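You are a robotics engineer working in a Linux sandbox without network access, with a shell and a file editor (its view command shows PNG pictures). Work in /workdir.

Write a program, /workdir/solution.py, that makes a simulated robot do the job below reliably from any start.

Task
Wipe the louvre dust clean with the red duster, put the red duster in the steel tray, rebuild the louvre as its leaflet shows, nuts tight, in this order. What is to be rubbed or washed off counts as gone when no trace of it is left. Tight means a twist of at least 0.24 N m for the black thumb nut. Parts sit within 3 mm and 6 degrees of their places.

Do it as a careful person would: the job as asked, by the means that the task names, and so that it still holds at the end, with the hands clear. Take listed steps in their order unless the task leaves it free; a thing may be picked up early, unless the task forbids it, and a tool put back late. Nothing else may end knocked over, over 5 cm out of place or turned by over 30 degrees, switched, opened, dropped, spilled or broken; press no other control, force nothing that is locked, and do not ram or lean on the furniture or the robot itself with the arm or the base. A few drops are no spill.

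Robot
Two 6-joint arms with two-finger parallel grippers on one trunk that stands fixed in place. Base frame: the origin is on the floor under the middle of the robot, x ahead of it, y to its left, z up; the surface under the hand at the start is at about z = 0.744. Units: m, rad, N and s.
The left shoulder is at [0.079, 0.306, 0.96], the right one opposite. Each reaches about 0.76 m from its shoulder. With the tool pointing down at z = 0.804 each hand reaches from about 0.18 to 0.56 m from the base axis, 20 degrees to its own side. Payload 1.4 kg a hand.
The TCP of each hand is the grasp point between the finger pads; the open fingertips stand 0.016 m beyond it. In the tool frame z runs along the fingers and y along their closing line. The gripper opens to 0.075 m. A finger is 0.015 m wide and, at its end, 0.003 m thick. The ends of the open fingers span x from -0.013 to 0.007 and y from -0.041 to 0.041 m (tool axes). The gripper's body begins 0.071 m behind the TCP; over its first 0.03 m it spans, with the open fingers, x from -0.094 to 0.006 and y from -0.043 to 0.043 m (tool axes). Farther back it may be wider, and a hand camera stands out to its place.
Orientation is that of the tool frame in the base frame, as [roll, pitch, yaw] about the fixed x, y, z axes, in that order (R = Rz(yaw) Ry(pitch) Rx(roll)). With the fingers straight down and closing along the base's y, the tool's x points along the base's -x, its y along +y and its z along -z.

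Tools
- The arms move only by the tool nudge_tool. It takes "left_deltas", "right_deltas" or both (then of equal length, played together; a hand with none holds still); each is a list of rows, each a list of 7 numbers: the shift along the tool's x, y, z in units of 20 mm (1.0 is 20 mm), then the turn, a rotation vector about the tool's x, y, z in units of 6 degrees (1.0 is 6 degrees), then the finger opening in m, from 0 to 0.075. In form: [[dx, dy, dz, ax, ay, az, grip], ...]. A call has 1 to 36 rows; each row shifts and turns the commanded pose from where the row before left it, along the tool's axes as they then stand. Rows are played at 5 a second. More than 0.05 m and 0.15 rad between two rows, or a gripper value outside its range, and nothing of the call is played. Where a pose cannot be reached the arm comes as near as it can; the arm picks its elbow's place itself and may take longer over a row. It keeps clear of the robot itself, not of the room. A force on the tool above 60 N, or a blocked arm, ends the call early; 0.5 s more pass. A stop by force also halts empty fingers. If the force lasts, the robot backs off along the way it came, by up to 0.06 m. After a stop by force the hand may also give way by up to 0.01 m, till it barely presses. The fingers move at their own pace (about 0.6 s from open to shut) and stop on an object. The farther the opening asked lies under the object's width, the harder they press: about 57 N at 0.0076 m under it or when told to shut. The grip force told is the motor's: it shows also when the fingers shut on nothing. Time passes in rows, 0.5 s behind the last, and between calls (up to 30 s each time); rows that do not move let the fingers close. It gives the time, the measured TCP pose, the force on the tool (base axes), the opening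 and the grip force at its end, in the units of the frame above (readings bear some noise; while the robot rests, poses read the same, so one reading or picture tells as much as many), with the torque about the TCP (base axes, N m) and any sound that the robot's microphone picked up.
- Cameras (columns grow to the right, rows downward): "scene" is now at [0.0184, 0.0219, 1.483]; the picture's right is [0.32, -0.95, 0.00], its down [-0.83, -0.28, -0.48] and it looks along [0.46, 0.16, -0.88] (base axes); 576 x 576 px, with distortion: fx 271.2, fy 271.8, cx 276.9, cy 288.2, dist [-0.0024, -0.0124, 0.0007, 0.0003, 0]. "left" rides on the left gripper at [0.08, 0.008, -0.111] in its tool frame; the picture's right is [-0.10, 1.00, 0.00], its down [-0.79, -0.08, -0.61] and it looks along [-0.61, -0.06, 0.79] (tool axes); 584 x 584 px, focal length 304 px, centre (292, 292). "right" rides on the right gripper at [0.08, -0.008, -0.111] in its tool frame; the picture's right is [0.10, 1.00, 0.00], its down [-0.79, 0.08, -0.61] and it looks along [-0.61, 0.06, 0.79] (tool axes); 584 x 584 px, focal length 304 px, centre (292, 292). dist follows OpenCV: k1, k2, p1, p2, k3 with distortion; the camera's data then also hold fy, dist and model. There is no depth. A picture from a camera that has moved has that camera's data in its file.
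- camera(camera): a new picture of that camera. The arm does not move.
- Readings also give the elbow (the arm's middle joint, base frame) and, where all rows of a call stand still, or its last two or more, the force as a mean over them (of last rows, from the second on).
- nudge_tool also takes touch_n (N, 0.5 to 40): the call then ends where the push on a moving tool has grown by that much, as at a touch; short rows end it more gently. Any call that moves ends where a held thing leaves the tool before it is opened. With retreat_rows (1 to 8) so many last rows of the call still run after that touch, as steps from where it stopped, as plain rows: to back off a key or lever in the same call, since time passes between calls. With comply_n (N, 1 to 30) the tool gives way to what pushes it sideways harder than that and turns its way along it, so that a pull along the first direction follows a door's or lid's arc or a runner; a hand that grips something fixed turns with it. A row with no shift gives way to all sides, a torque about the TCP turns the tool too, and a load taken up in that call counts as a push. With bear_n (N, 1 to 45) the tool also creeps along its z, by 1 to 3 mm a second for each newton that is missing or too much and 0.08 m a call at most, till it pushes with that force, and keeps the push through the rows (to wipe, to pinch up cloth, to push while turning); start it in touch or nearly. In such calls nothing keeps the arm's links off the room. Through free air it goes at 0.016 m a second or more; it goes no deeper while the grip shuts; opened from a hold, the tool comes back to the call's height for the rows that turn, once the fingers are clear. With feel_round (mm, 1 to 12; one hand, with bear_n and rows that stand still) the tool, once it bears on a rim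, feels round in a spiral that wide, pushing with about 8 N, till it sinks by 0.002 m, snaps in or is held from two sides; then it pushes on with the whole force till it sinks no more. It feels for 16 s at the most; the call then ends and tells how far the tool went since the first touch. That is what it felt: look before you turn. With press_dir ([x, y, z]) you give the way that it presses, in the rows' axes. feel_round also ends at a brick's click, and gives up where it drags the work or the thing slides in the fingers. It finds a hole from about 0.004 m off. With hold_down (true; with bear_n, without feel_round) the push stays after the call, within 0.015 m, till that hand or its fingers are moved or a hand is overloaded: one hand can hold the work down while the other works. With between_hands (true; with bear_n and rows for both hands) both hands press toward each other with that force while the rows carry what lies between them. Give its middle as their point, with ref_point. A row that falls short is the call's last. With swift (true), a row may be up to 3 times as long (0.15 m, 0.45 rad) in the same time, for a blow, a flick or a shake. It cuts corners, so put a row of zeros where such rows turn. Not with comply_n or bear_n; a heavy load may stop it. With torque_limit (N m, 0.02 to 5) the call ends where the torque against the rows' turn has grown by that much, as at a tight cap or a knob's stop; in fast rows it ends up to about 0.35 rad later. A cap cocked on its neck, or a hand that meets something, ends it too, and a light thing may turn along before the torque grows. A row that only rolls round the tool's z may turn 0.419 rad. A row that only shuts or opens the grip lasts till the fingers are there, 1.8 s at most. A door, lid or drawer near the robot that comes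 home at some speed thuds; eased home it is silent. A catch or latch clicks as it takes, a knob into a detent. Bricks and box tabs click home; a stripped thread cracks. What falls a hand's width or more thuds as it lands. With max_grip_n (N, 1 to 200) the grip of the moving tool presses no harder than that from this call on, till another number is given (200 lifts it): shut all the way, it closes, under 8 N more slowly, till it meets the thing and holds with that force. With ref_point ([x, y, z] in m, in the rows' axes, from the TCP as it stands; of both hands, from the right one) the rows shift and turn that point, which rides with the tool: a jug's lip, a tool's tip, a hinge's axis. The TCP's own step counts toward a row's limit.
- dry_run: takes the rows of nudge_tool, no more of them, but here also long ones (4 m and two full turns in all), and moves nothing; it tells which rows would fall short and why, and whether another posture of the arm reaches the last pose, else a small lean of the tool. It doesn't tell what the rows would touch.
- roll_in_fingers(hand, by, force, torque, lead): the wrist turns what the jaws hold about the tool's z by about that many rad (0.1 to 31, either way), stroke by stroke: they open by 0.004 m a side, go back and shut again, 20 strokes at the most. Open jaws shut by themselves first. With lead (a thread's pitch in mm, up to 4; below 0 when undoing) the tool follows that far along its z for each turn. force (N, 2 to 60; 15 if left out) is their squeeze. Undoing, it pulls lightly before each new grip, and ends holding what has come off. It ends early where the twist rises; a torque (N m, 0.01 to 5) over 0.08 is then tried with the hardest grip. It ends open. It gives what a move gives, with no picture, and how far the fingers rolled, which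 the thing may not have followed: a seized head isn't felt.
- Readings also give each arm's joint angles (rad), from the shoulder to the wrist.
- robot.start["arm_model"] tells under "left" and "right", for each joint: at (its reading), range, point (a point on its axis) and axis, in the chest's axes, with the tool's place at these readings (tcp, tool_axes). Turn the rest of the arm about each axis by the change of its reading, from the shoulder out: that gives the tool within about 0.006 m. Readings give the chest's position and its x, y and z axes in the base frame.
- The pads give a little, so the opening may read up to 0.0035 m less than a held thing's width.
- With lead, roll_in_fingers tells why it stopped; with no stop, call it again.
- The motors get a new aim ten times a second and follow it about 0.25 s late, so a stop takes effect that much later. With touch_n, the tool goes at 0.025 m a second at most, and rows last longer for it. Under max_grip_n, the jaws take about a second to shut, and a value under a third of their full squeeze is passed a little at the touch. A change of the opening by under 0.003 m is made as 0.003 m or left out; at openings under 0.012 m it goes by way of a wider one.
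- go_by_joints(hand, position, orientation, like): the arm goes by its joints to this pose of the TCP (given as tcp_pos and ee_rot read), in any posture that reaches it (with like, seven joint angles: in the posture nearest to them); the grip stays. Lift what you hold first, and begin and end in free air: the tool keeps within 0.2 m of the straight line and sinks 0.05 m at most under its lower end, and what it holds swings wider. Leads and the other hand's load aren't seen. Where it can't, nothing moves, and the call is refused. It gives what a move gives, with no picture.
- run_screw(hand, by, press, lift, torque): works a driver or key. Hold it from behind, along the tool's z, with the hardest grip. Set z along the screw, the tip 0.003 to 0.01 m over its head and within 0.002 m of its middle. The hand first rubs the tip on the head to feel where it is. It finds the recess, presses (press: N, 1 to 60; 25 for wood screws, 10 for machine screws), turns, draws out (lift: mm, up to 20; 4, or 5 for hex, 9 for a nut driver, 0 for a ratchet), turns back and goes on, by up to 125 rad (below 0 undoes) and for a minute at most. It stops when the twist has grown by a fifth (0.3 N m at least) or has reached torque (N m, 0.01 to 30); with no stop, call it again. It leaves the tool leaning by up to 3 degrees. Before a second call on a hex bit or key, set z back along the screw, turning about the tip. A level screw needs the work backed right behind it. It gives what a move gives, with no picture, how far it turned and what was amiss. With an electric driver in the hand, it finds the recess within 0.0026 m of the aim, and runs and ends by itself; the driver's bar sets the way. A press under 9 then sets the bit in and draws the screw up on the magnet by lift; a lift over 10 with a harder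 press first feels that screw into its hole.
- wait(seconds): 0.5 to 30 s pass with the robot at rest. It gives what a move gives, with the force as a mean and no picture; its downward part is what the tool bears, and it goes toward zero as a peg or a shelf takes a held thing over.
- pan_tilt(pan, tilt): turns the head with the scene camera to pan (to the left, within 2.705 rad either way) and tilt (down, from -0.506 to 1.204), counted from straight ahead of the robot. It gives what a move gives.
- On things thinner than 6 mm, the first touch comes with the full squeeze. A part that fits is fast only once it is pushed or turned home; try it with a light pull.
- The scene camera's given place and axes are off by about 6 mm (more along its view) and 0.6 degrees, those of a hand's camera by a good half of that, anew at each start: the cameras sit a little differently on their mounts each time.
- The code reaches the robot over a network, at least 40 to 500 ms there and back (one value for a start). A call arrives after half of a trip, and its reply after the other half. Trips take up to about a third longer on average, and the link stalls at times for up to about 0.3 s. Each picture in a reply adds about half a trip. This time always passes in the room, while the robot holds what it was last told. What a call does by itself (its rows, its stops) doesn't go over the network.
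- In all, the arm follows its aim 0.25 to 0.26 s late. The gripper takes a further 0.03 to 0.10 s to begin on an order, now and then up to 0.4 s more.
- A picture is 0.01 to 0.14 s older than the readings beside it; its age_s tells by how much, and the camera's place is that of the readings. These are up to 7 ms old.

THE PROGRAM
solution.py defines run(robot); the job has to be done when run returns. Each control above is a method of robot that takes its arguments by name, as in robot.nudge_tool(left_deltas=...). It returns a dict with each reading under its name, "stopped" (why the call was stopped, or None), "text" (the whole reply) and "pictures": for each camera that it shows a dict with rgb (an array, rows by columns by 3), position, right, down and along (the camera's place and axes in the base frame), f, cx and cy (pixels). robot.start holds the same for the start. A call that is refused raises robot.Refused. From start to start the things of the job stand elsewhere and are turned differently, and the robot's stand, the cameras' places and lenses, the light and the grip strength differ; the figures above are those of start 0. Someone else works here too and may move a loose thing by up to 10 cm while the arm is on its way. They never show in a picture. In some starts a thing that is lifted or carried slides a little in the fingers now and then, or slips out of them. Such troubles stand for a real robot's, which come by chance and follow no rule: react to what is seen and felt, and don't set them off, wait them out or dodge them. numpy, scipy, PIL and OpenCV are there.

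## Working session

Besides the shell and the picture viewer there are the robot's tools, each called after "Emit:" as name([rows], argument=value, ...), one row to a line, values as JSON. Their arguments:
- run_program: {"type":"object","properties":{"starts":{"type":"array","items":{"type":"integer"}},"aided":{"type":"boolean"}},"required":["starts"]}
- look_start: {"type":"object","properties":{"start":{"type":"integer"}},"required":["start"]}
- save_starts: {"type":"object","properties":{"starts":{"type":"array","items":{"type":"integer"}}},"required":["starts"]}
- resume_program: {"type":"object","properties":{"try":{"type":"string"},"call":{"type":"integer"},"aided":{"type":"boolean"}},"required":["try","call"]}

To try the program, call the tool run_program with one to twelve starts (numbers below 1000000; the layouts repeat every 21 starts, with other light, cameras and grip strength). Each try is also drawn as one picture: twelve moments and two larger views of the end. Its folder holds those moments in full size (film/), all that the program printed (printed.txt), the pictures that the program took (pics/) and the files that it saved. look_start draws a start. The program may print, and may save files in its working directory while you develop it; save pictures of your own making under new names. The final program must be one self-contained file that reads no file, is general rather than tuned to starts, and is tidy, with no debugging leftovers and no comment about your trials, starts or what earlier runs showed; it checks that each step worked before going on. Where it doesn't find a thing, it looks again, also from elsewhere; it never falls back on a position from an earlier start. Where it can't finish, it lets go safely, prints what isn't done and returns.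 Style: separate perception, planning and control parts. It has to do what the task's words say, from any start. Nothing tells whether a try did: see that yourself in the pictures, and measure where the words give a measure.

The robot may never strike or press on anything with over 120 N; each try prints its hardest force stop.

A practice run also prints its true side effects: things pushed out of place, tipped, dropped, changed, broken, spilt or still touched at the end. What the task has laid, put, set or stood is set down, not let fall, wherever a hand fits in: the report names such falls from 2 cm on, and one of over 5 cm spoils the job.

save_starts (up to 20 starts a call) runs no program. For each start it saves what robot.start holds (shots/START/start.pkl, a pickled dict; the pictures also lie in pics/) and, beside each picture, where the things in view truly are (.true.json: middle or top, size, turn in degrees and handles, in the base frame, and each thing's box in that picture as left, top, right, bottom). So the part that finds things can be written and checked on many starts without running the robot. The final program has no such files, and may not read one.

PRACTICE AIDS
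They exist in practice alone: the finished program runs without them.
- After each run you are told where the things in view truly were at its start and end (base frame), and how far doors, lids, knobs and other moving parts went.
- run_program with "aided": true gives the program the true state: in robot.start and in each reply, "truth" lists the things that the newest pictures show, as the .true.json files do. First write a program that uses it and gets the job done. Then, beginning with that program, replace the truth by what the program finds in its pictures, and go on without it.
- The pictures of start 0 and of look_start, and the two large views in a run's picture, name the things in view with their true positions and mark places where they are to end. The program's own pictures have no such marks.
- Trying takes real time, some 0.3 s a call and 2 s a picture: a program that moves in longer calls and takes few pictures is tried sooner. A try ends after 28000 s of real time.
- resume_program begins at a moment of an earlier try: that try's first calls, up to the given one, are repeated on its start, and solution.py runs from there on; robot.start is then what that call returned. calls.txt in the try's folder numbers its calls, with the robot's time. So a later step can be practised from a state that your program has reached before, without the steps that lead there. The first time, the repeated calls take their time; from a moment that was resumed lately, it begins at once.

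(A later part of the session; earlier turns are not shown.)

View /workdir/v/a.png

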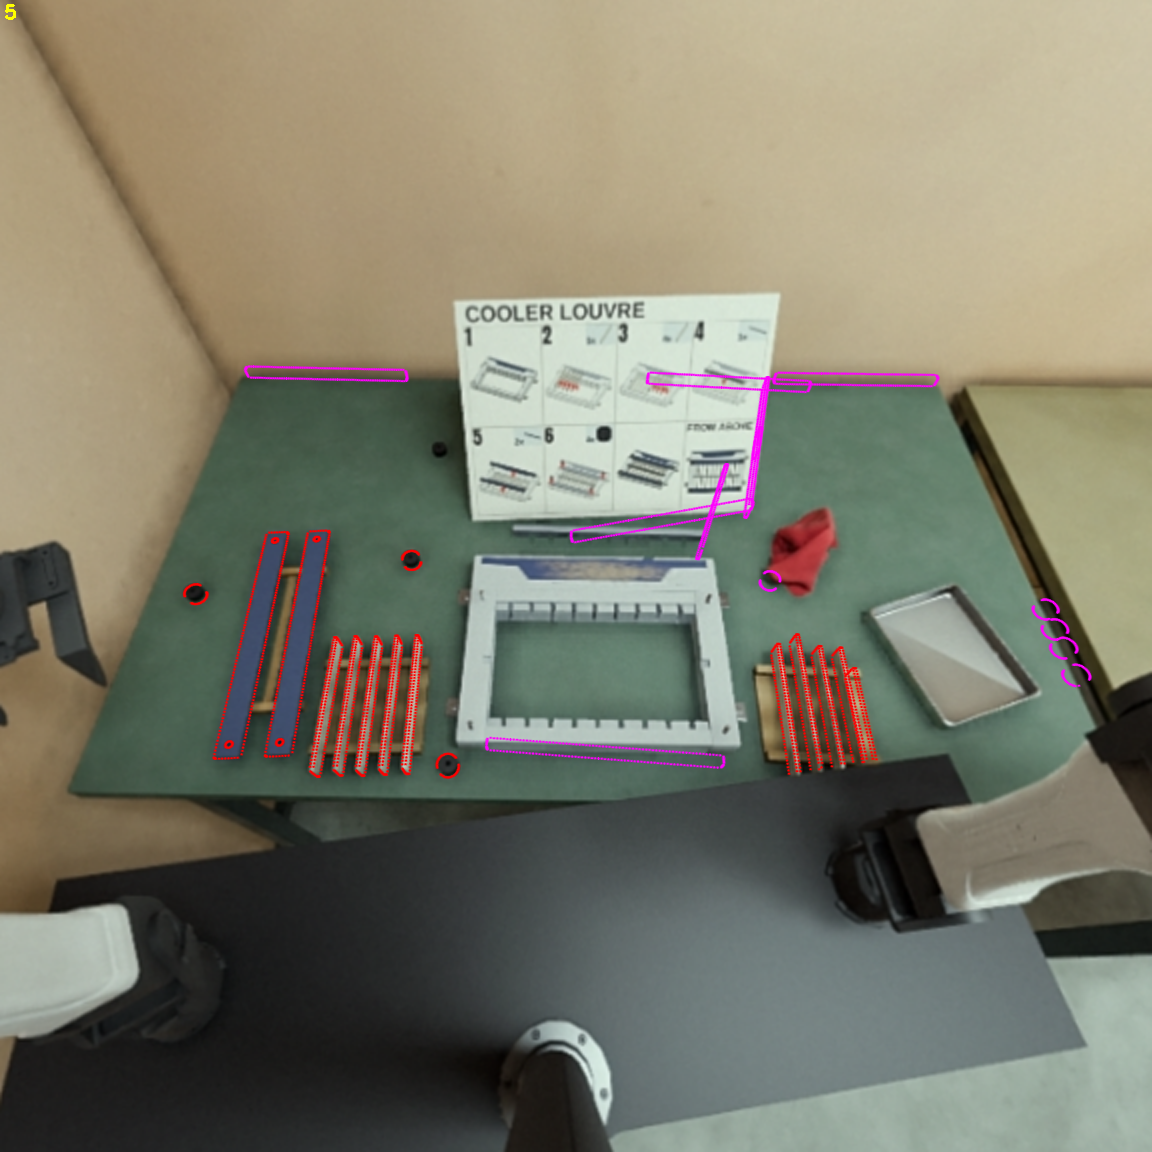

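```bash
cd /workdir && cat src/30_pictures.py; cat dev/t12.py
```

```text
# ======================================================================================================
# Perception: pictures, and shapes fitted to them
# ======================================================================================================


class Picture:
    """A picture without distortion, its camera's pose, and the pixels that the robot itself covers."""

    def __init__(self, data):
        self.focal = np.array([data["f"], data.get("fy", data["f"])])
        self.centre = np.array([data["cx"], data["cy"]]) - 0.5
        self.raw = np.asarray(data["rgb"], np.float32)
        self.blind = np.zeros(self.raw.shape[:2], np.uint8)
        if data.get("dist") is not None:
            lens = np.array([[self.focal[0], 0, self.centre[0]], [0, self.focal[1], self.centre[1]], [0, 0, 1]])
            self.raw = cv2.undistort(self.raw, lens, np.asarray(data["dist"], float))
            self.blind[self.raw.max(2) == 0] = 1
        axes = Rotation.from_matrix(np.c_[data["right"], data["down"], data["along"]]).as_matrix()
        self.told = self.camera = pose(data["position"], axes)
        self.balance(np.ones(3))

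    def balance(self, white):
        self.rgb = cv2.GaussianBlur(self.raw * (white.mean() / white).astype(np.float32), (0, 0), 0.6)
        self.tones = {}

    def tone(self, name):
        if name not in self.tones:
            self.tones[name] = TONES[name](*cv2.split(self.rgb))
        return self.tones[name]

    def colour(self, name):
        if "colours" not in self.tones:
            self.tones["colours"] = colours_of(self)
        return self.tones["colours"][name]

    def share_of(self, colour, points):
        """How much of a colour there is at those of the points that show; None if few of them do."""
        seen = self.shows(points)
        return self.read(self.colour(colour), self.project(points[seen])).mean() if seen.mean() > 0.3 else None

    @property
    def eye(self):
        return place_of(self.camera)

    def in_camera(self, points):
        return (points - self.eye) @ self.camera[:3, :3]

    def project(self, points):
        local = self.in_camera(points)
        return local[..., :2] / np.maximum(local[..., 2:], 1e-3) * self.focal + self.centre

    def on_level(self, pixels, z):
        rays = np.c_[(pixels - self.centre) / self.focal, np.ones(len(pixels))] @ self.camera[:3, :3].T
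        return self.eye + rays * ((z - self.eye[2]) / np.minimum(rays[:, 2:], -1e-3))

    def normals(self, points, tangents):
        way = self.project(points + tangents * 1e-4) - self.project(points)
        return way[..., ::-1] * [1, -1] / (norm(way)[..., None] + 1e-12)

    @staticmethod
    def read(image, pixels, outside=0):
        flat = np.clip(pixels, -9, 9999).astype(np.float32).reshape(len(pixels), -1, 2)
        values = cv2.remap(image, flat, None, cv2.INTER_LINEAR, borderValue=outside)
        return values.reshape(pixels.shape[:-1] + image.shape[2:])

    def cover(self, blocks, margin):
        """Marks the pixels behind convex blocks, each given by its corners."""
        for corners in blocks:
            corners = corners[self.in_camera(corners)[:, 2] > 0.01]
            if len(corners) > 2:
                hull = cv2.convexHull(np.clip(self.project(corners), -3000, 3000).astype(np.int32))
                cv2.fillConvexPoly(self.blind, hull, 1)
                cv2.polylines(self.blind, [hull], True, 1, 2 * margin + 1)

    def without(self, boxes, margin=1):
        """The same picture with these blocks blanked out."""
        other = copy.copy(self)
        other.blind = self.blind.copy()
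        other.cover([box.corners() for box in boxes], margin)
        return other

    def shows(self, points, screens=()):
        pixels = self.project(points).reshape(-1, 2)
        inside = ((pixels > 3) & (pixels < np.array(self.blind.shape[::-1]) - 4)).all(-1)
        columns, rows = np.where(inside[:, None], pixels + 0.5, 0).astype(int).T
        seen = (inside & (self.blind[rows, columns] == 0)).reshape(points.shape[:-1])
        seen &= self.in_camera(points)[..., 2] > 0.02
        for box in screens:
            seen &= ~box.hides(points, self.eye)
        return seen


def lightness(r, g, b):
    return 0.4 * r + 0.4 * g + 0.2 * b


TONES = {
    "light": lightness,
    "dark": lambda r, g, b: -16 * np.sqrt(g + 1),
    "blue": lambda r, g, b: 32 * (np.sqrt(b + 1) - np.sqrt((r + g) / 2 + 1)),
    "yellow": lambda r, g, b: 1.5 * ((r + g) / 2 - b),
    "not green": lambda r, g, b: 40 * (np.sqrt((r + b) / 2 + 1) - np.sqrt(g + 1)),
    "off table": lambda r, g, b: -60 * soft(np.log((g + 6) / (np.maximum(r, b) + 6)), 0.0, 0.1),
    "green over red": lambda r, g, b: np.log((g + 6) / (r + 6)),
    "blue over green": lambda r, g, b: np.log((b + 6) / (g + 6)),
}


def soft(value, low, high):
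    return np.clip((value - low) / (high - low), 0, 1)


def colours_of(picture):
    """How much each pixel looks like the table, or like one of the things on it."""
    green_red, blue_green, light = (picture.tone(name) for name in ("green over red", "blue over green", "light"))
    table = soft(np.minimum(green_red, -blue_green), 0.04, 0.1)
    bare = (table > 0.9) & (picture.blind == 0)
    usual = np.percentile(light[bare], 60) if bare.sum() > 500 else 100
    weights = (bare & (light > 0.5 * usual))[::4, ::4]
    total, count = (ndimage.gaussian_filter(image * weights, 10) for image in (light[::4, ::4], np.float32(1)))
    light = light / cv2.resize(((total + 0.02 * usual) / (count + 0.02)).astype(np.float32), light.shape[::-1])
    red = soft(-green_red, 0.45, 0.7) * soft(blue_green, -0.42, -0.3)
    blue = soft(blue_green, 0.07, 0.17) * soft(green_red, -0.15, -0.05)
    wood = soft(-blue_green, 0.22, 0.32) * soft(-green_red, 0.08, 0.18)
    plain = (1 - table) * soft(-np.hypot(green_red, blue_green), -0.3, -0.2)
    steel = (1 - table) * (1 - red) * (1 - blue)
    return {"table": table, "red": red, "blue": blue, "steel": steel, "beige": steel * (1 - wood) * soft(light, 0.7, 2.0),
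            "black": soft(-light - 0.25 * table, -0.85, -0.55) * (1 - red) * (1 - 0.6 * blue) * (1 - 0.6 * wood),
            "grey": plain * soft(light, 0.35, 0.6) * soft(green_red, -0.12, -0.05)}


class Fit:
    """A shape laid onto the edges in a picture.

    The shape may move about a pivot, by as much as the covariance of such motions allows.
    """

    TRIALS = np.random.default_rng(0).normal(size=(24000, 6)).clip(-2.2, 2.2) * 1.2
    WEAKEST_EDGE = 4

    def __init__(self, picture, shape, place, covariance, pivot=None, screens=(), tones=None):
        self.picture, self.covariance, self.tones = picture, covariance, tones or shape.tones
        self.start = place if pivot is None else pivot
        self.in_pivot = inv(self.start) @ place
        points, tangents = shape.outline(apply(inv(place), [picture.eye])[0])
        free = ~np.any([np.zeros(len(points), bool)] + [box.hides(apply(place, points), picture.eye) for box in screens], 0)
        self.points, self.tangents = apply(self.in_pivot, points[free]), tangents[free] @ self.in_pivot[:3, :3].T
        self.total, self.pivot = len(points), self.start
        self.matched = self.seen = 0
        self.information = np.zeros((6, 6))
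        if picture.shows(apply(self.start, self.points)).sum() >= 6:
            self.search()

    @property
    def place(self):
        return self.pivot @ self.in_pivot

    @property
    def share(self):
        return self.matched / max(self.seen, 1)

    @property
    def motion(self):
        return untwist(inv(self.start) @ self.pivot)

    def slopes(self, pivot, normals):
        """How far each point moves across its edge, in pixels, for each small motion of the pivot."""
        local = self.picture.in_camera(apply(pivot, self.points))
        scaled = normals * self.picture.focal / np.maximum(local[:, 2:], 1e-3)
        pull = np.c_[scaled, -(scaled * local[:, :2]).sum(1) / np.maximum(local[:, 2], 1e-3)]
        pull = pull @ self.picture.camera[:3, :3].T @ pivot[:3, :3]
        return np.c_[np.cross(self.points, pull), pull]

    def search(self):
        world = apply(self.start, self.points)
        shown = self.picture.shows(world)
        slopes = self.slopes(self.start, self.picture.normals(world, self.tangents @ self.start[:3, :3].T))[shown]
        doubt = np.sqrt(np.einsum("ni,ij,nj->n", slopes, self.covariance, slopes).mean())
        if doubt < 1.5:
            guesses, radii = [self.start], (4, 3, 2.5)
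        else:
            guesses = [self.start] + self.guesses(doubt, slopes)
            radii = (10, 7, 5, 3.5, 2.5, 2.5) if doubt > 10 else (5, 3.5, 2.5, 2.5)
        results = [self.refine(pivot, radii) for pivot in guesses]
        _, self.pivot, self.matched, self.seen, self.information = max(results, key=lambda result: result[0])

    def guesses(self, doubt, slopes):
        """The few motions, out of many tried, that lay the outline best onto the blurred picture."""
        picture = self.picture
        motions = self.TRIALS[:int(np.clip(150 * doubt ** 2, 1500, len(self.TRIALS)))]
        motions = motions @ np.linalg.cholesky(self.covariance).T
        world = apply(self.start, self.points)
        near = np.flatnonzero(np.abs(picture.project(world) - picture.centre).max(1) < picture.centre.max() + 2 * doubt)
        near = near[np.linspace(0, len(near) - 1, min(len(near), 130)).astype(int)]
        normals = picture.normals(world[near], self.tangents[near] @ self.start[:3, :3].T)
        pivots = self.start @ twist(motions)
        pixels, agreement = picture.project(apply(pivots, self.points[near])), 0
        for tone in self.tones:
            blurred = cv2.GaussianBlur(picture.tone(tone), (0, 0), float(np.clip(doubt / 5, 1.2, 2.5)))
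            slope = np.dstack(np.gradient(blurred)[::-1])
            slope *= ((picture.blind == 0) / np.sqrt((slope ** 2).sum(2) + 9))[..., None].astype(np.float32)
            agreement = np.maximum(agreement, (picture.read(slope, pixels) * normals).sum(-1))
        scores = (agreement ** 2).sum(1)
        metric, chosen = slopes.T @ slopes / len(slopes), []
        for _ in range(5):
            best = scores.argmax()
            chosen.append(pivots[best])
            apart = motions - motions[best]
            scores[((apart @ metric) * apart).sum(1) < max(2.5, doubt / 3) ** 2] = -1
        return chosen

    def measure(self, pivot, radius):
        """The strongest rise of the tone near each point: where it is, its normal, and whether there is one."""
        picture = self.picture
        world = apply(pivot, self.points)
        pixels, normals = picture.project(world), picture.normals(world, self.tangents @ pivot[:3, :3].T)
        steps = np.arange(-radius - 1, radius + 1.01, 0.5)
        across = pixels[:, None] + normals[:, None] * steps[:, None]
        aside = (normals[:, ::-1] * [-1.5, 1.5])[:, None]
        profiles = np.array([sum(picture.read(picture.tone(tone), across + k * aside) for k in (-1, 0, 1)) / 3
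                             for tone in self.tones])
        rise, steps = (profiles[..., 2:] - profiles[..., :-2]).max(0), steps[1:-1]
        peak = (rise * (1 - 0.4 * (steps / radius) ** 2))[:, 1:-1].argmax(1) + 1
        before, at, after = (rise[np.arange(len(peak)), peak + k] for k in (-1, 0, 1))
        offset = steps[peak] + np.clip(0.25 * (before - after) / np.minimum(before - 2 * at + after, -1e-6), -0.5, 0.5)
        shown = picture.shows(world)
        return pixels + normals * offset[:, None], normals, shown & (at > self.WEAKEST_EDGE), shown

    def refine(self, pivot, radii):
        prior = np.linalg.inv(self.covariance)
        for radius in radii:
            edges, normals, found, shown = self.measure(pivot, radius)
            for _ in range(4):
                misses = ((self.picture.project(apply(pivot, self.points)) - edges) * normals).sum(1)
                slopes = self.slopes(pivot, normals)
                weights = found / (max(radius / 5, 0.45) ** 2 + misses ** 2) / 4
                information = slopes.T @ (slopes * weights[:, None])
                motion = untwist(inv(self.start) @ pivot)
                pivot = pivot @ twist(-np.linalg.solve(information + prior, slopes.T @ (weights * misses) + prior @ motion))
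        matched = int((found & (np.abs(misses) < 1.1)).sum())
        merit = matched - 0.3 * (shown.sum() - matched) - 0.6 * motion @ prior @ motion
        return merit, pivot, matched, int(shown.sum()), information


def by_ends(picture, part, place, tones, reach):
    """Slides a long part along itself to where its ends stand out most. Also tells how much they do, up to 1."""
    shifts = span(reach, 0.4 * MM)
    places = place @ pose(np.outer(shifts, [1, 0, 0]))
    points, tangents = along_edges(part.edges(apply(inv(place), [picture.eye])[0]), 4 * MM, 6)
    ends = np.abs(points[:, 0]) > part.size[0] / 2 - 0.006
    world = apply(places, points[ends])
    normals, seen = picture.normals(world, tangents[ends] @ place[:3, :3].T), picture.shows(world)
    across = picture.project(world)[:, :, None] + normals[:, :, None] * np.array([1, 2.2, -1, -2.2])[:, None]
    rises = np.mean([np.tanh(picture.read(picture.tone(tone), across) @ [1, 1, -1, -1] / 70) for tone in tones], 0)
    scores = (rises * seen).sum(1) / max(seen.sum(1).max(), 10)
    return places[(scores - np.abs(shifts)).argmax()], scores.max()


def spread(turn, shift):
    """The covariance of a motion, from its turns in degrees and its shifts in mm."""
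    return np.diag(np.r_[np.broadcast_to(turn, 3) * DEG, np.broadcast_to(shift, 3) * MM] ** 2)


class TopView:
    """A picture seen from above, as it would be if all in it lay at one height."""

    def __init__(self, picture, z, area, step, solids=()):
        self.picture, self.z, self.step = picture, z, step
        us, vs = np.arange(area[0], area[1], step), np.arange(area[2], area[3], step)
        self.points = np.stack(np.meshgrid(us, vs, [z], indexing="ij"), -1)[:, :, 0]
        self.pixels, self.seen = picture.project(self.points), picture.shows(self.points)
        self.known = np.any([self.seen] + [box.distance(self.points) < 0 for box in solids], 0)

    def read(self, image):
        return self.picture.read(np.asarray(image, np.float32), self.pixels)

    def stencil(self, rectangles, yaw, reach):
        """The cells that rectangles cover when they are turned by yaw about the stencil's middle."""
        local = np.stack(np.meshgrid(span(reach, self.step), span(reach, self.step), indexing="ij"), -1)
        local = local @ rot_about(2, yaw)[:2, :2]
        covered = np.zeros(local.shape[:2])
        for u0, u1, v0, v1 in np.array(rectangles) * MM:
            inside = np.minimum(local - (u0, v0), (u1, v1) - local).min(-1)
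            covered = np.maximum(covered, np.clip(inside / self.step + 0.5, 0, 1))
        return covered.astype(np.float32)

    def matches(self, likeness, inside, around, yaws, least, apart, most):
        """Places where likeness is high in the rectangles inside and low in the rest of those around."""
        likeness, seen = self.read(likeness) * self.seen, self.known.astype(np.float32)
        reach = norm(np.abs(around).reshape(-1, 2, 2).max(2)).max() * MM
        scores = []
        for yaw in yaws:
            core = self.stencil(inside, yaw, reach)
            means = []
            for stencil in (core, np.maximum(self.stencil(around, yaw, reach) - core, 0)):
                total, count = (cv2.filter2D(image, -1, stencil, borderType=cv2.BORDER_CONSTANT) for image in (likeness, seen))
                means.append((total / np.maximum(count, 1), count / stencil.sum()))
            scores.append((means[0][0] - means[1][0]) * np.sqrt(np.clip(means[0][1], 0, 1)))
        turn, score = np.argmax(scores, 0), np.max(scores, 0)
        places = []
        while len(places) < most and score.max() > least:
            cell = np.unravel_index(score.argmax(), score.shape)
            places.append(flat_pose(*self.points[cell], yaws[turn[cell]]))
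            score[(np.abs(apply(inv(places[-1]), self.points)[..., :2]) < np.array(apart) * MM).all(-1)] = -1
        return places
"""t12.py run n,n part : rerun the search for a part on a run's pictures"""
from dv import *
import lib
_b=lib.by_ends
def be(*a,**k):
    r=_b(*a,**k);print(' ends',(place_of(r[0])[:2]*1000).round(),round(r[1],2),end='');return r
lib.by_ends=be
A=sys.argv;ims=[];sc=1.3
for run,ns in zip(A[2::2],A[3::2]):
  for r in data(run)['pics']:
    if r['n'] in eval(f'[{ns}]'):
        p=getpic(run,r);S=SEARCHES[eval(A[1])];t0=time.time();c=place_of(r['tool']) if r['tool'] is not None else np.array([.1,0,0]);R=.16 if r['tool'] is not None else .6
        fs=S.fits(p.without(FRAME_BLOCKS),np.array([c[0]-R,c[0]+R,c[1]-R,c[1]+R]));o=canvas(p,sc)
        print('\n',r['n'],round(time.time()-t0,1),[((place_of(f.place)*1000).round(1).tolist(),round(np.arcsin(f.place[2,1])/DEG),f.matched,f.seen) for f in fs])
        for f in fs: show_fit(o,f,sc=sc)
        ims.append(label(o[:int(380*sc),int(100*sc):int(480*sc)].copy(),r['n']))
sheet(ims,'a',3)
```

```bash
cd /workdir/dev && cat > t13.py <<'E'
from dv import *
run='019_start13';j=state(run,44);room=j.room;ims=[]
for r in data(run)['pics']:
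    if r['n'] in (5,34,37):
        p=getpic(run,r).without(room.all_but(BAR));sc=3 if r['n']==5 else 1.5
        o=canvas(p,sc,True);g=cv2.resize((np.dstack([p.colour('grey')]*3)*255).astype(np.uint8),None,fx=sc,fy=sc)
        cr=(slice(600,900),slice(570,1270)) if r['n']==5 else (slice(100,400),slice(176,876))
        ims+=[o[cr].copy(),g[cr].copy()]
sheet(ims,'a',2)
E
python t13.py
```

```text
(no output)
```

View /workdir/v/a.png

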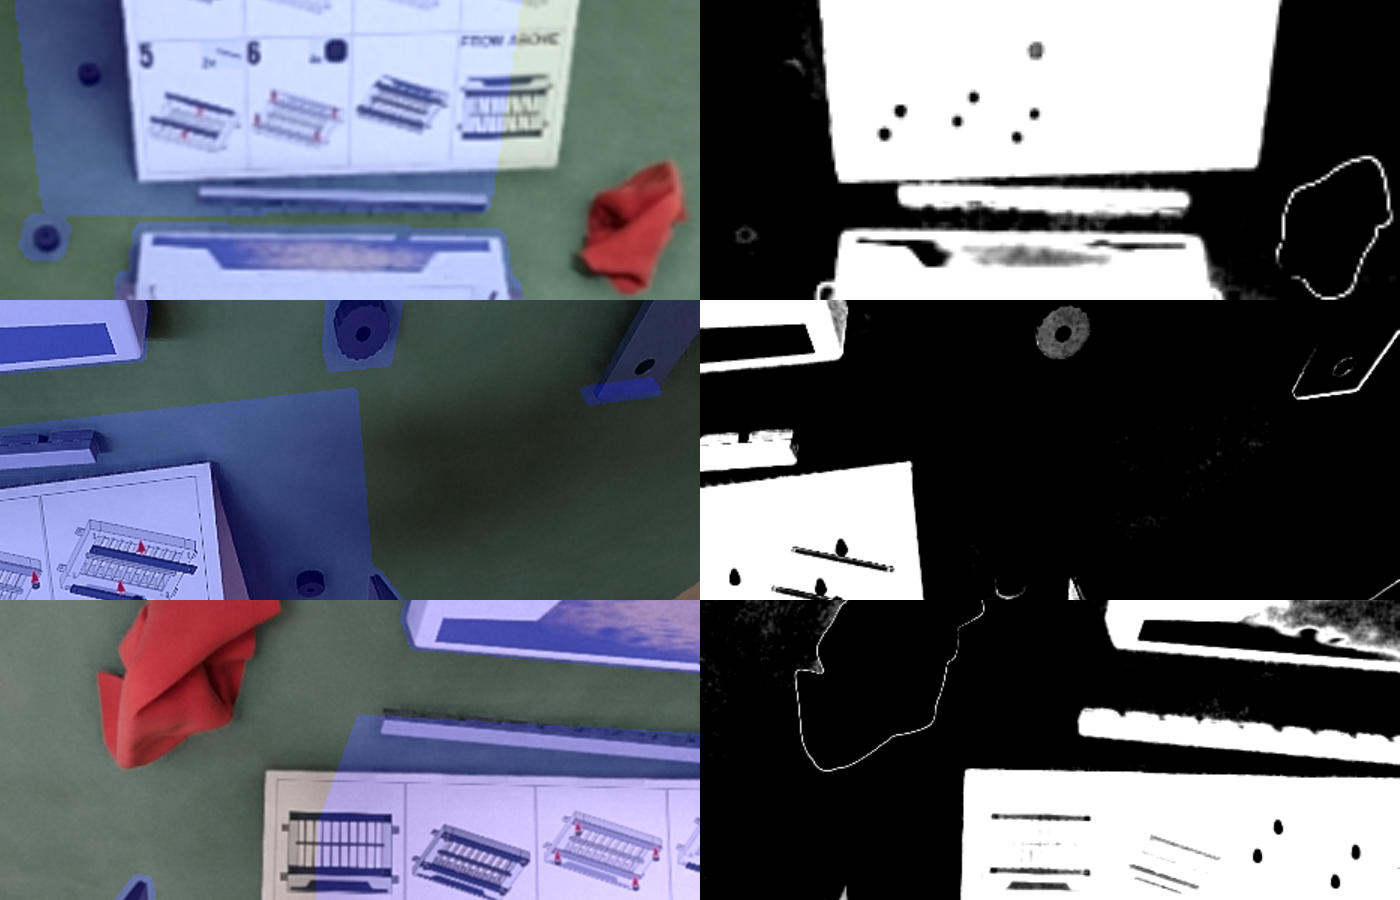

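```bash
cd /workdir/dev && cat t10.py; sed -n 1,30p t11.py; cat > t14.py <<'E'
from dv import *
run='019_start13';r=[r for r in data(run)['pics'] if r['n']==5][0];p=getpic(run,r)
from scipy.optimize import least_squares
px=np.array([(471,521),(754,511),(780,293),(454,300)])/2-0.25
def cs(x):
    T=flat_pose(x[0],x[1],TABLE,x[2])@pose(rotation=rot_about(1,x[3]));return apply(T,[(0,x[4]/2,0),(0,-x[4]/2,0),(0,-x[4]/2,x[5]),(0,x[4]/2,x[5])])
s=least_squares(lambda x:(p.project(cs(x))-px).ravel(),[.25,0,0,.5,.42,.3]);print(s.x*[1000,1000,57.3,57.3,1000,1000],s.fun)
E
python t14.py
```

```text
from dv import *
class R: Refused=Exception
CO={VANE:(255,0,0),BAR:(255,255,0),STRIP:(255,128,0),NUT:(0,255,255),TRAY:(255,0,255),DUSTER:(0,0,255)}
ims=[]
for i in eval(sys.argv[1]):
    s=shot(i);r=R();r.start=s;c=Workplace(r);p=c.scene_picture(s);t0=time.time()
    c.take_stock(p,[DUSTER,TRAY,STRIP,VANE,BAR,NUT]);print(i,round(time.time()-t0,1),[len(c.room.all_of(P)) for P in(DUSTER,TRAY,STRIP,VANE,BAR,NUT)],end=' | ')
    o=canvas(p,2,True)
    for t in c.room.things: wires(o,p,[apply(t.place,np.array(e)) for e in t.part.rim],CO[t.part],2)
    V=TopView(p,TABLE,(-0.17,0.38,-0.63,0.63),0.002);ims.append(label(p.read(o,(V.pixels+.5)*2-.5)[::-1,::-1].copy(),i))
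sheet(ims,'a',3,1)
from dv import *
class R: Refused=Exception
def world(i):
    s=shot(i);r=R();r.start=s;c=Workplace(r);p=c.scene_picture(s);F=true_frame(s['truth']);Fi=inv(F)
    for t in s['truth']:
        k={'washed vane':(VANE,-0.0025),'tie bar':(BAR,TABLE+0.016),'trim strip':(STRIP,TABLE+0.018),'black thumb nut':(NUT,TABLE+0.013),'steel tray':(TRAY,TABLE+0.022)}.get(t['name'])
        if k:
            T=Fi@flat_pose(*(t.get('centre') or t['top']),(t.get('yaw',0)+90*(k[0] in(VANE,TRAY)))*DEG);T[2,3]=k[1];c.room.things.append(Thing(k[0],T))
        if t['name']=='red duster':
            P=np.stack(grid(span(.06,.004),span(.06,.004),[0]),-1);P=P[norm(P)<.06];c.room.things.append(Cloth(P+apply(Fi,[t['centre']])[0],.06-norm(P)))
    return c
if __name__=='__main__':
  for i in eval(sys.argv[1]):
    c=world(i);room=c.room;w=Wiper(c);t0=time.time();f=lambda x:'-' if np.isinf(x) else f'{x:.1f}'
    out=[' '.join(['/'.join(f(x) for x in(Pinch(room,a,room.all_of(DUSTER)[0]).cost,leaning(room,a,w.stroke_ends())[1],*[leaning(room,a,[place_of(t.place)])[1] for t in room.all_of(TRAY)])) for a in c.arms])]
    room.things.remove(room.all_of(DUSTER)[0])
    for st in Job(None).steps[4:]:
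        part,goal=(NUT,st[2]) if st[1]=='screw_on' else st[2:];th=room.all_of(part)
        if part is NUT: continue
        if part is VANE: th=sorted(th,key=lambda t:-t.place[1,3])[:1]
        o='?'
        if th: g=best_grasp(room,c.arms,th,[goal]);o=g.arm.name[0]+f(g.cost)+('' if np.isfinite(g.cost) else '(%s)'%f(best_grasp(room,c.arms,th,stopovers(room,c.arms,part,[goal]) or [goal]).cost));room.things.remove(g.thing);stand=g.thing.stand
        t=Thing(part,goal);t.stand=stand if th else [];t.fitted=True;room.things.append(t)
        if part is NUT: u=min((Turning(room,a,t) for a in c.arms),key=lambda u:u.cost);o+=':'+u.arm.name[0]+f(u.cost)
        part is VANE and o[-1]!='-' or out.append(('|' if part is BAR else '')+o)
    print(i,*out,flush=True)
[256.83 -34.2    3.44  32.91 430.21 303.27] [ 0.11 -0.19  0.04  0.18 -0.03 -0.12 -0.1   0.13]
```

```bash
cd /workdir && cat dev/ed.py && python - <<'E'
import sys;sys.path.insert(0,'dev')
from ed import *
cut('50','    light = view.read(picture.tone("light"))\n    paper','class Search:','''    light = view.read(picture.tone("light"))
    return table, find_leaflet(view, picture.tone("light") > 1.25 * np.median(light[green]), table[1])


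def find_leaflet(view, bright, far_edge):
    """A block for the leaflet, in a list that is empty if no leaflet is seen."""
    view = TopView(view.picture, TABLE, (0.19, far_edge, -0.6, 0.6), 0.008)
    feet = view.matches(bright, [(0, 140, -215, 215)], [(-40, 140, -270, 270)], span(30, 3) * DEG, 0.25, (60, 60), 2)
    fits = [Fit(view.picture, LEAFLET, foot @ LEAFLET_LEAN, spread((0.2, 2, 2), (10, 15, 1)), foot) for foot in feet]
    return [Box(fit.place @ pose([0.15, 0, 0.004]), (0.31, 0.445, 0.2)) for fit in sorted(fits, key=lambda fit: -fit.matched)[:1]]


''')
sub('50',('''    light = view.read(picture.tone("light"))
    return table, find_leaflet(view, picture.tone("light") > 1.25 * np.median(light[green]), table[1])''','''    light = picture.tone("light")
    return table, find_leaflet(picture, light > 1.25 * np.median(view.read(light)[green]), max(table[1], 0.4))'''),
('find_leaflet(view, bright, far_edge)','find_leaflet(picture, bright, far_edge)'),('TopView(view.picture, TABLE, (0.19','TopView(picture, TABLE, (0.19'),('Fit(view.picture, LEAFLET','Fit(picture, LEAFLET'),('99.95])])\n\n','99.95])])\n'))
sub('20',('VANE = Part(','''LEAFLET = Shape(["light"], ring_of(rectangle(0, 303, -215, 215)), 8 * MM)
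LEAFLET_LEAN = pose(rotation=rot_about(1, -58 * DEG))
VANE = Part('''))
sub('30',('other.cover([box.corners() for box in boxes], margin)','other.cover([np.maximum(box.corners(), (-9, -9, TABLE)) for box in boxes], margin)'))
E
cd dev; cat > t14.py <<'E'
from dv import *
import lib
L=[]
f0=Fit.__init__
def f1(s,p,sh,*a,**k):
    f0(s,p,sh,*a,**k)
    if sh is LEAFLET: L.append(s)
Fit.__init__=f1
class R: Refused=Exception
ims=[]
for i in list(range(20))+['019_start13']:
    L.clear()
    if isinstance(i,int): s=shot(i);r=R();r.start=s;c=Workplace(r);p=c.scene_picture(s);b=c.room.leaflet
    else: p=getpic(i,[r for r in data(i)['pics'] if r['n']==5][0]);b=find_furniture(p)[1]
    f=max(L,key=lambda f:f.matched,default=None)
    print(i,f and ((place_of(f.place)*1000).round(),round(yaw_of(f.pivot)/DEG),round(f.motion[1]/DEG,1),f.matched,f.seen),end=' | ')
    ims.append(label(canvas(p.without(b),1,True)[80:340,130:460].copy(),i))
sheet(ims,'a',5)
E
python t14.py
```

```text
def sub(f,*pairs):
    import glob
    f=glob.glob('/workdir/src/%s*'%f)[0] if f[0].isdigit() else '/workdir/'+f
    s=open(f).read()
    for a,b in pairs:
        assert a in s,(f,a);s=s.replace(a,b)
    open(f,'w').write(s)
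def cut(f,a,b,new):
    import glob
    f=glob.glob('/workdir/src/%s*'%f)[0] if f[0].isdigit() else '/workdir/'+f
    s=open(f).read();i=s.index(a);j=s.index(b,i+1) if b else len(s);open(f,'w').write(s[:i]+new+s[j:])
0 (array([321.,  91., -36.]), -4, np.float64(-1.3), 132, 138) | 1 (array([327., 102., -36.]), 3, np.float64(-1.6), 107, 112) | 2 (array([327.,  43., -36.]), -2, np.float64(-1.9), 120, 123) | 3 (array([257., -15., -36.]), 1, np.float64(-1.6), 114, 115) | 4 (array([295., -32., -36.]), 7, np.float64(0.6), 137, 137) | 5 (array([327.,  82., -36.]), 6, np.float64(-0.1), 173, 180) | 6 (array([327.,  84., -36.]), -9, np.float64(0.6), 180, 180) | 7 (array([319.,  96., -35.]), 0, np.float64(-0.6), 89, 107) | 8 (array([342.,  82., -36.]), -4, np.float64(0.2), 128, 132) | 9 (array([310.,  74., -36.]), 1, np.float64(-0.1), 167, 180) | 10 (array([266.,  73., -36.]), 5, np.float64(-1.3), 138, 145) | 11 (array([326., 115., -36.]), 8, np.float64(-1.6), 128, 137) | 12 (array([300.,  35., -36.]), 0, np.float64(-0.3), 122, 134) | 13 (array([257., -35., -36.]), 3, np.float64(-0.3), 115, 116) | 14 (array([315.,  14., -36.]), 1, np.float64(0.3), 158, 180) | 15 (array([326.,  44., -35.]), -1, np.float64(-1.1), 102, 102) | 16 (array([317., -56., -36.]), -5, np.float64(-1.2), 110, 111) | 17 (array([290., 147., -35.]), 4, np.float64(-0.5), 112, 112) | 18 (array([310., 100., -36.]), 6, np.float64(-0.3), 83, 83) | 19 (array([302.,  16., -36.]), -15, np.float64(-1.9), 141, 142) | 019_start13 (array([258., -34., -36.]), 4, np.float64(0.9), 177, 180) | 
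```

View /workdir/v/a.png

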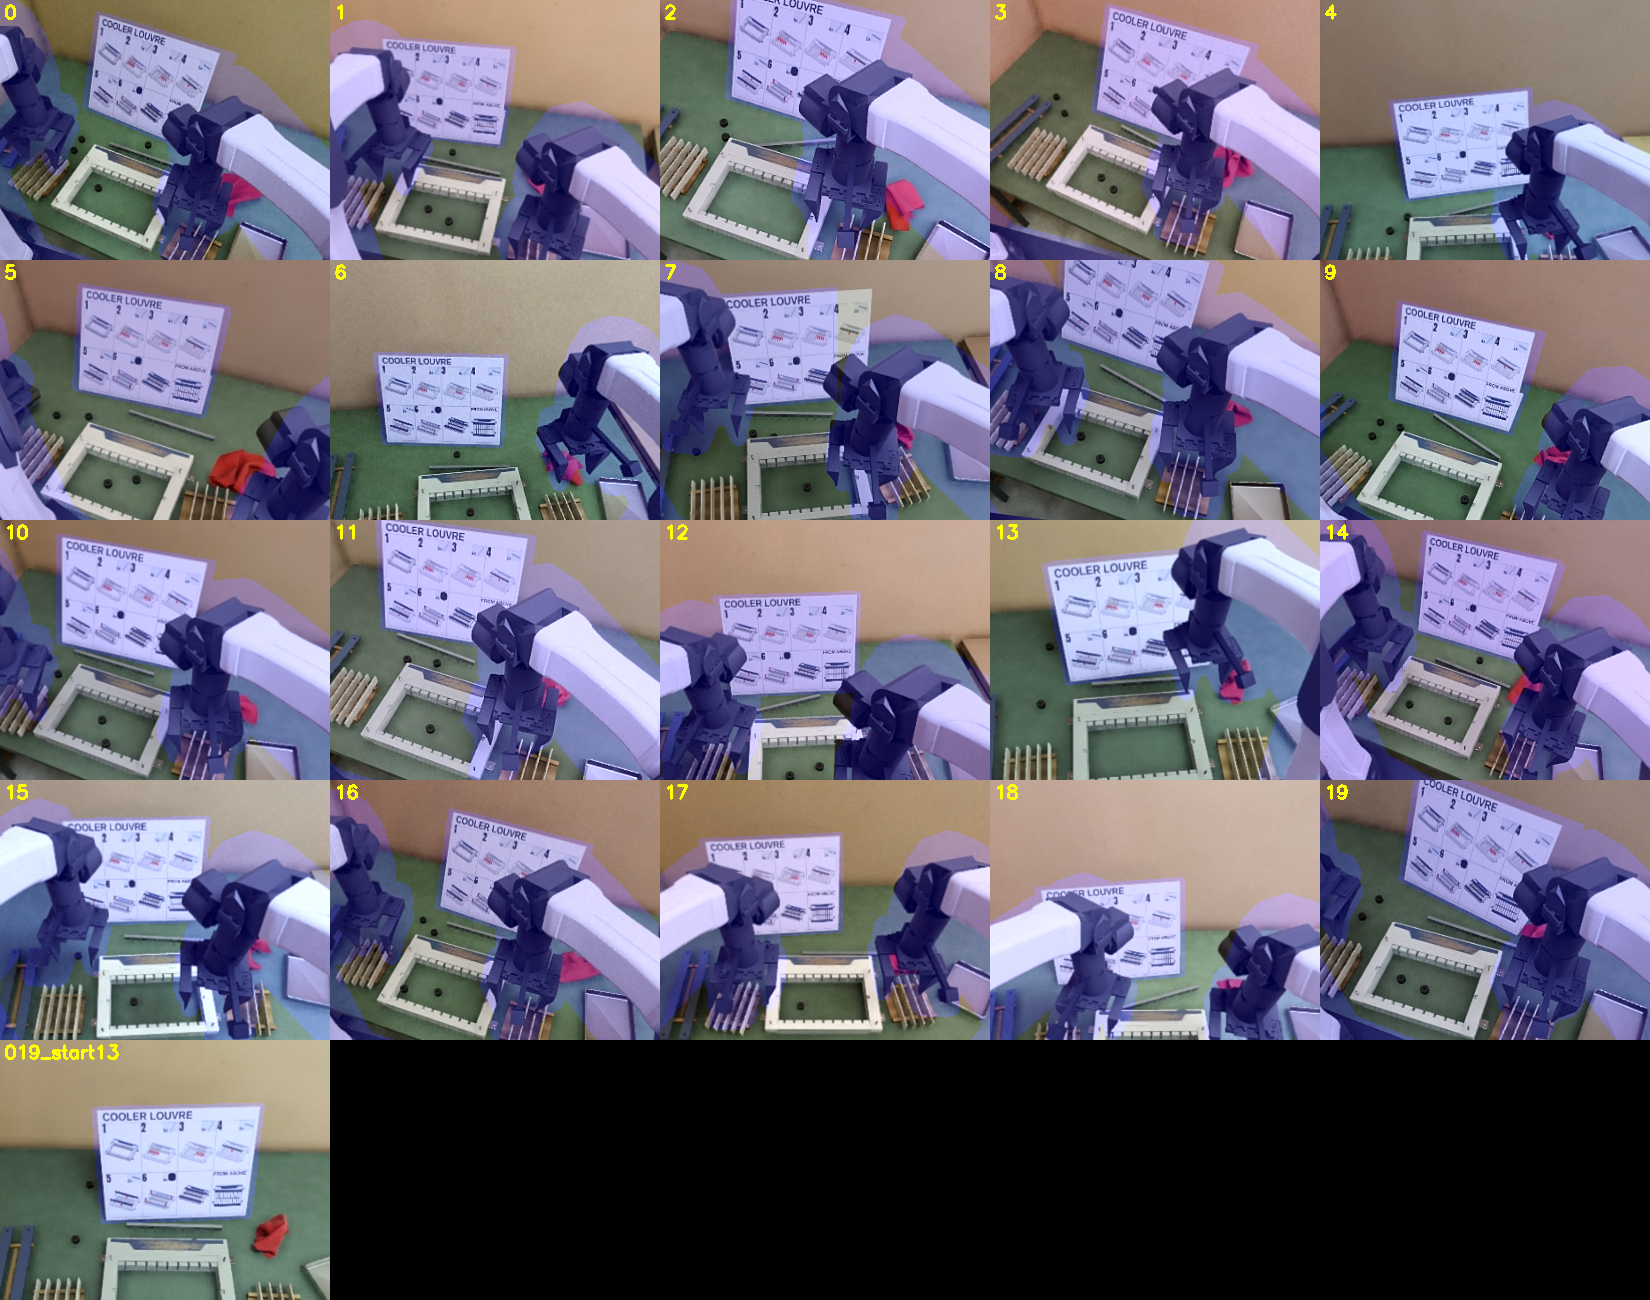

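```bash
cd /workdir && grep -h "in tray" runs/019*/log.txt; cd dev; cat > t13.py <<'E'
from dv import *
ims=[]
for run,ns in (('019_start13',(78,95)),('019_start0',(42,)),('019_start4',(48,)),('019_start9',(48,))):
  for r in data(run)['pics']:
    if r['n'] in ns:
        p=getpic(run,r);T=[t[1] for t in r['things'] if t[0]=='tray'][0];u,v=(p.project(place_of(T)[None])[0]*3).astype(int)
        o=wires(canvas(p,3),p,[apply(T,np.array(e)) for e in TRAY.rim],(255,0,255),3);ims.append(label(o[v-140:v+140,u-160:u+160].copy(),run[4:]))
sheet(ims,'a',5)
E
python t13.py
```

```text
[42] in tray True (np.float64(1.0), array([10.84,  3.13]))
[78] in tray False (np.float64(0.85), array([ 11.54, -22.24]))
[95] in tray True (np.float64(0.96), array([ -9.87, -11.3 ]))
[48] in tray True (np.float64(1.0), array([1.84, 4.81]))
[48] in tray True (np.float64(1.0), array([0.38, 4.81]))
```

View /workdir/v/a.png

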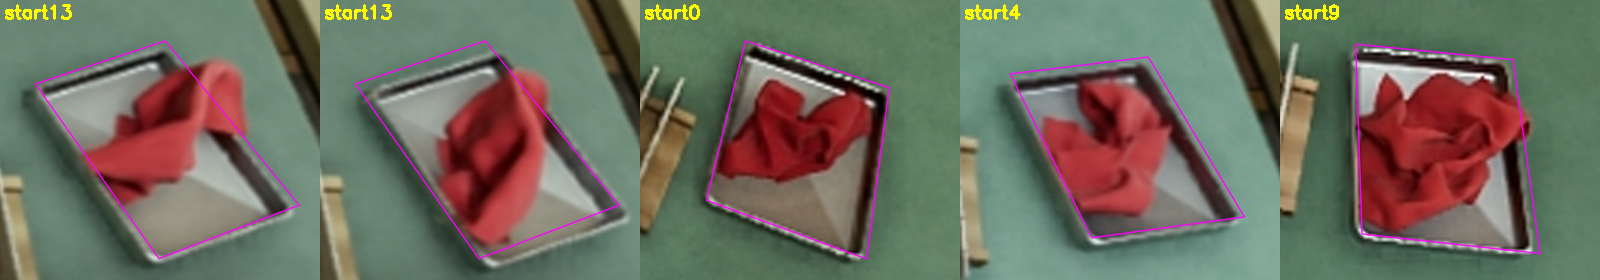

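```bash
cd /workdir/dev; cat > t13.py <<'E'
from dv import *
for run in ('019_start0','019_start9','019_start13','019_start4'):
  for r in data(run)['pics']:
    F=[f for f in r['fits'] if f[0]=='thumb nut' and f[2]>30 and f[2]>0.8*f[3]]
    if r['cam']!='scene' and F:
        p=getpic(run,r)
        for f in F:
            T=f[1].copy();z=T[2,3];kind='table' if z<-0.015 else 'hand' if r['opening']<0.03 else 'stud'
            if kind=='stud': continue
            out=[]
            for d,h in((24,13),(23.3,13),(23.3,12),(22.8,12)):
                N=Nut('n',['dark'],(d,d,h));g=Fit(p,N,T,spread(0.1,1));g.covariance=spread(0.1,20);g.start=g.pivot;res=g.refine(g.pivot,(3,2.5,2.5));out.append(f'{(place_of(res[1])*1000).round(1)[[0,2]]} {res[2]}')
            print(run[4:],r['n'],kind,round(norm(p.eye-place_of(T))*1000),*out)
E
python t13.py | sed 's/  */ /g'; grep "held" ../runs/019_start0/log.txt | tail -4| sed 's/  */ /g'; grep -h "fingers 0.02" ../runs/019_start0/log.txt
```

```text
start0 44 table 375 [ 29.3 -39.8] 44 [ 26. -31.1] 44 [ 24.8 -28. ] 44 [ 22.5 -21.8] 44
start0 47 table 195 [-17.5 -28.6] 44 [-19.5 -24.3] 44 [-20.7 -22.2] 44 [-22.1 -19.2] 44
start0 50 table 207 [-20.1 -28. ] 38 [-20.3 -24.3] 38 [-20.5 -21.9] 38 [-20.7 -19.3] 38
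start0 517 table 250 [183.8 -28.6] 44 [180.1 -24.9] 44 [176.4 -21.6] 44 [173.7 -18.9] 44
start0 517 table 216 [126.4 -28.3] 44 [123.6 -24.2] 44 [121.6 -21.7] 44 [119.7 -18.8] 44
start0 574 table 206 [141.7 -26.1] 44 [138.9 -22.8] 44 [136.2 -20.1] 44 [134.2 -17.8] 44
start0 574 table 224 [183.7 -26.7] 44 [180.1 -23.4] 44 [176.4 -20.6] 44 [173.8 -18.2] 44
start0 583 hand 150 [89. 43.7] 30 [87.1 45.4] 31 [84.4 47.6] 31 [83. 48.9] 30
start0 628 table 205 [182.2 -25.9] 44 [179.1 -22.6] 44 [176.2 -20.1] 44 [174. -17.8] 44
start0 637 hand 149 [-85.2 43.5] 32 [-87.2 45.2] 32 [-90.3 47.4] 32 [-91.7 48.6] 32
start0 682 table 211 [260.3 -27.1] 44 [256.9 -24. ] 44 [253.4 -21.2] 44 [251. -19.] 44
start9 50 table 383 [ 26.1 -41.3] 38 [ 23.2 -33.1] 38 [ 21.7 -29.5] 38 [ 19.6 -23.5] 38
start13 34 table 252 [173.8 -29.3] 44 [170.7 -24. ] 44 [168.9 -21.3] 44 [166.7 -17.6] 44
[526] held fit 23/29/44 [ 0. 0. 0. 1.4 0.3 -0.2] ['true', ([180.9, 235.4, -30.0], 0)] mine [ 88.2 151.5 37. 15.5]
[583] held fit 32/32/44 [ 0. 0.1 -0. 0.9 0.1 -0.4] ['true', ([85.5, -142.9, 39.0], 0)] mine [ 88.4 -146.4 37.7 -29.8]
[637] held fit 32/32/44 [ 0. 0.1 -0. 1.7 0.3 -0.2] ['true', ([-86.5, 149.5, 39.0], 1)] mine [-85.7 147.1 37.4 29.6]
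[692] held fit 27/32/44 [-0. 0.2 0. 2. 0.3 -0.2] ['true', ([86.8, -145.8, 12.0], 0)] mine [ -86.5 -147.9 37.7 -44.9]
[54] fingers 0.0224 16.6
[434] fingers 0.0284 46.3
[476] fingers 0.0281 45.3
[521] fingers 0.0224 16.7
[578] fingers 0.0224 16.3
[632] fingers 0.0231 16.1
[687] fingers 0.0218 17.6
```

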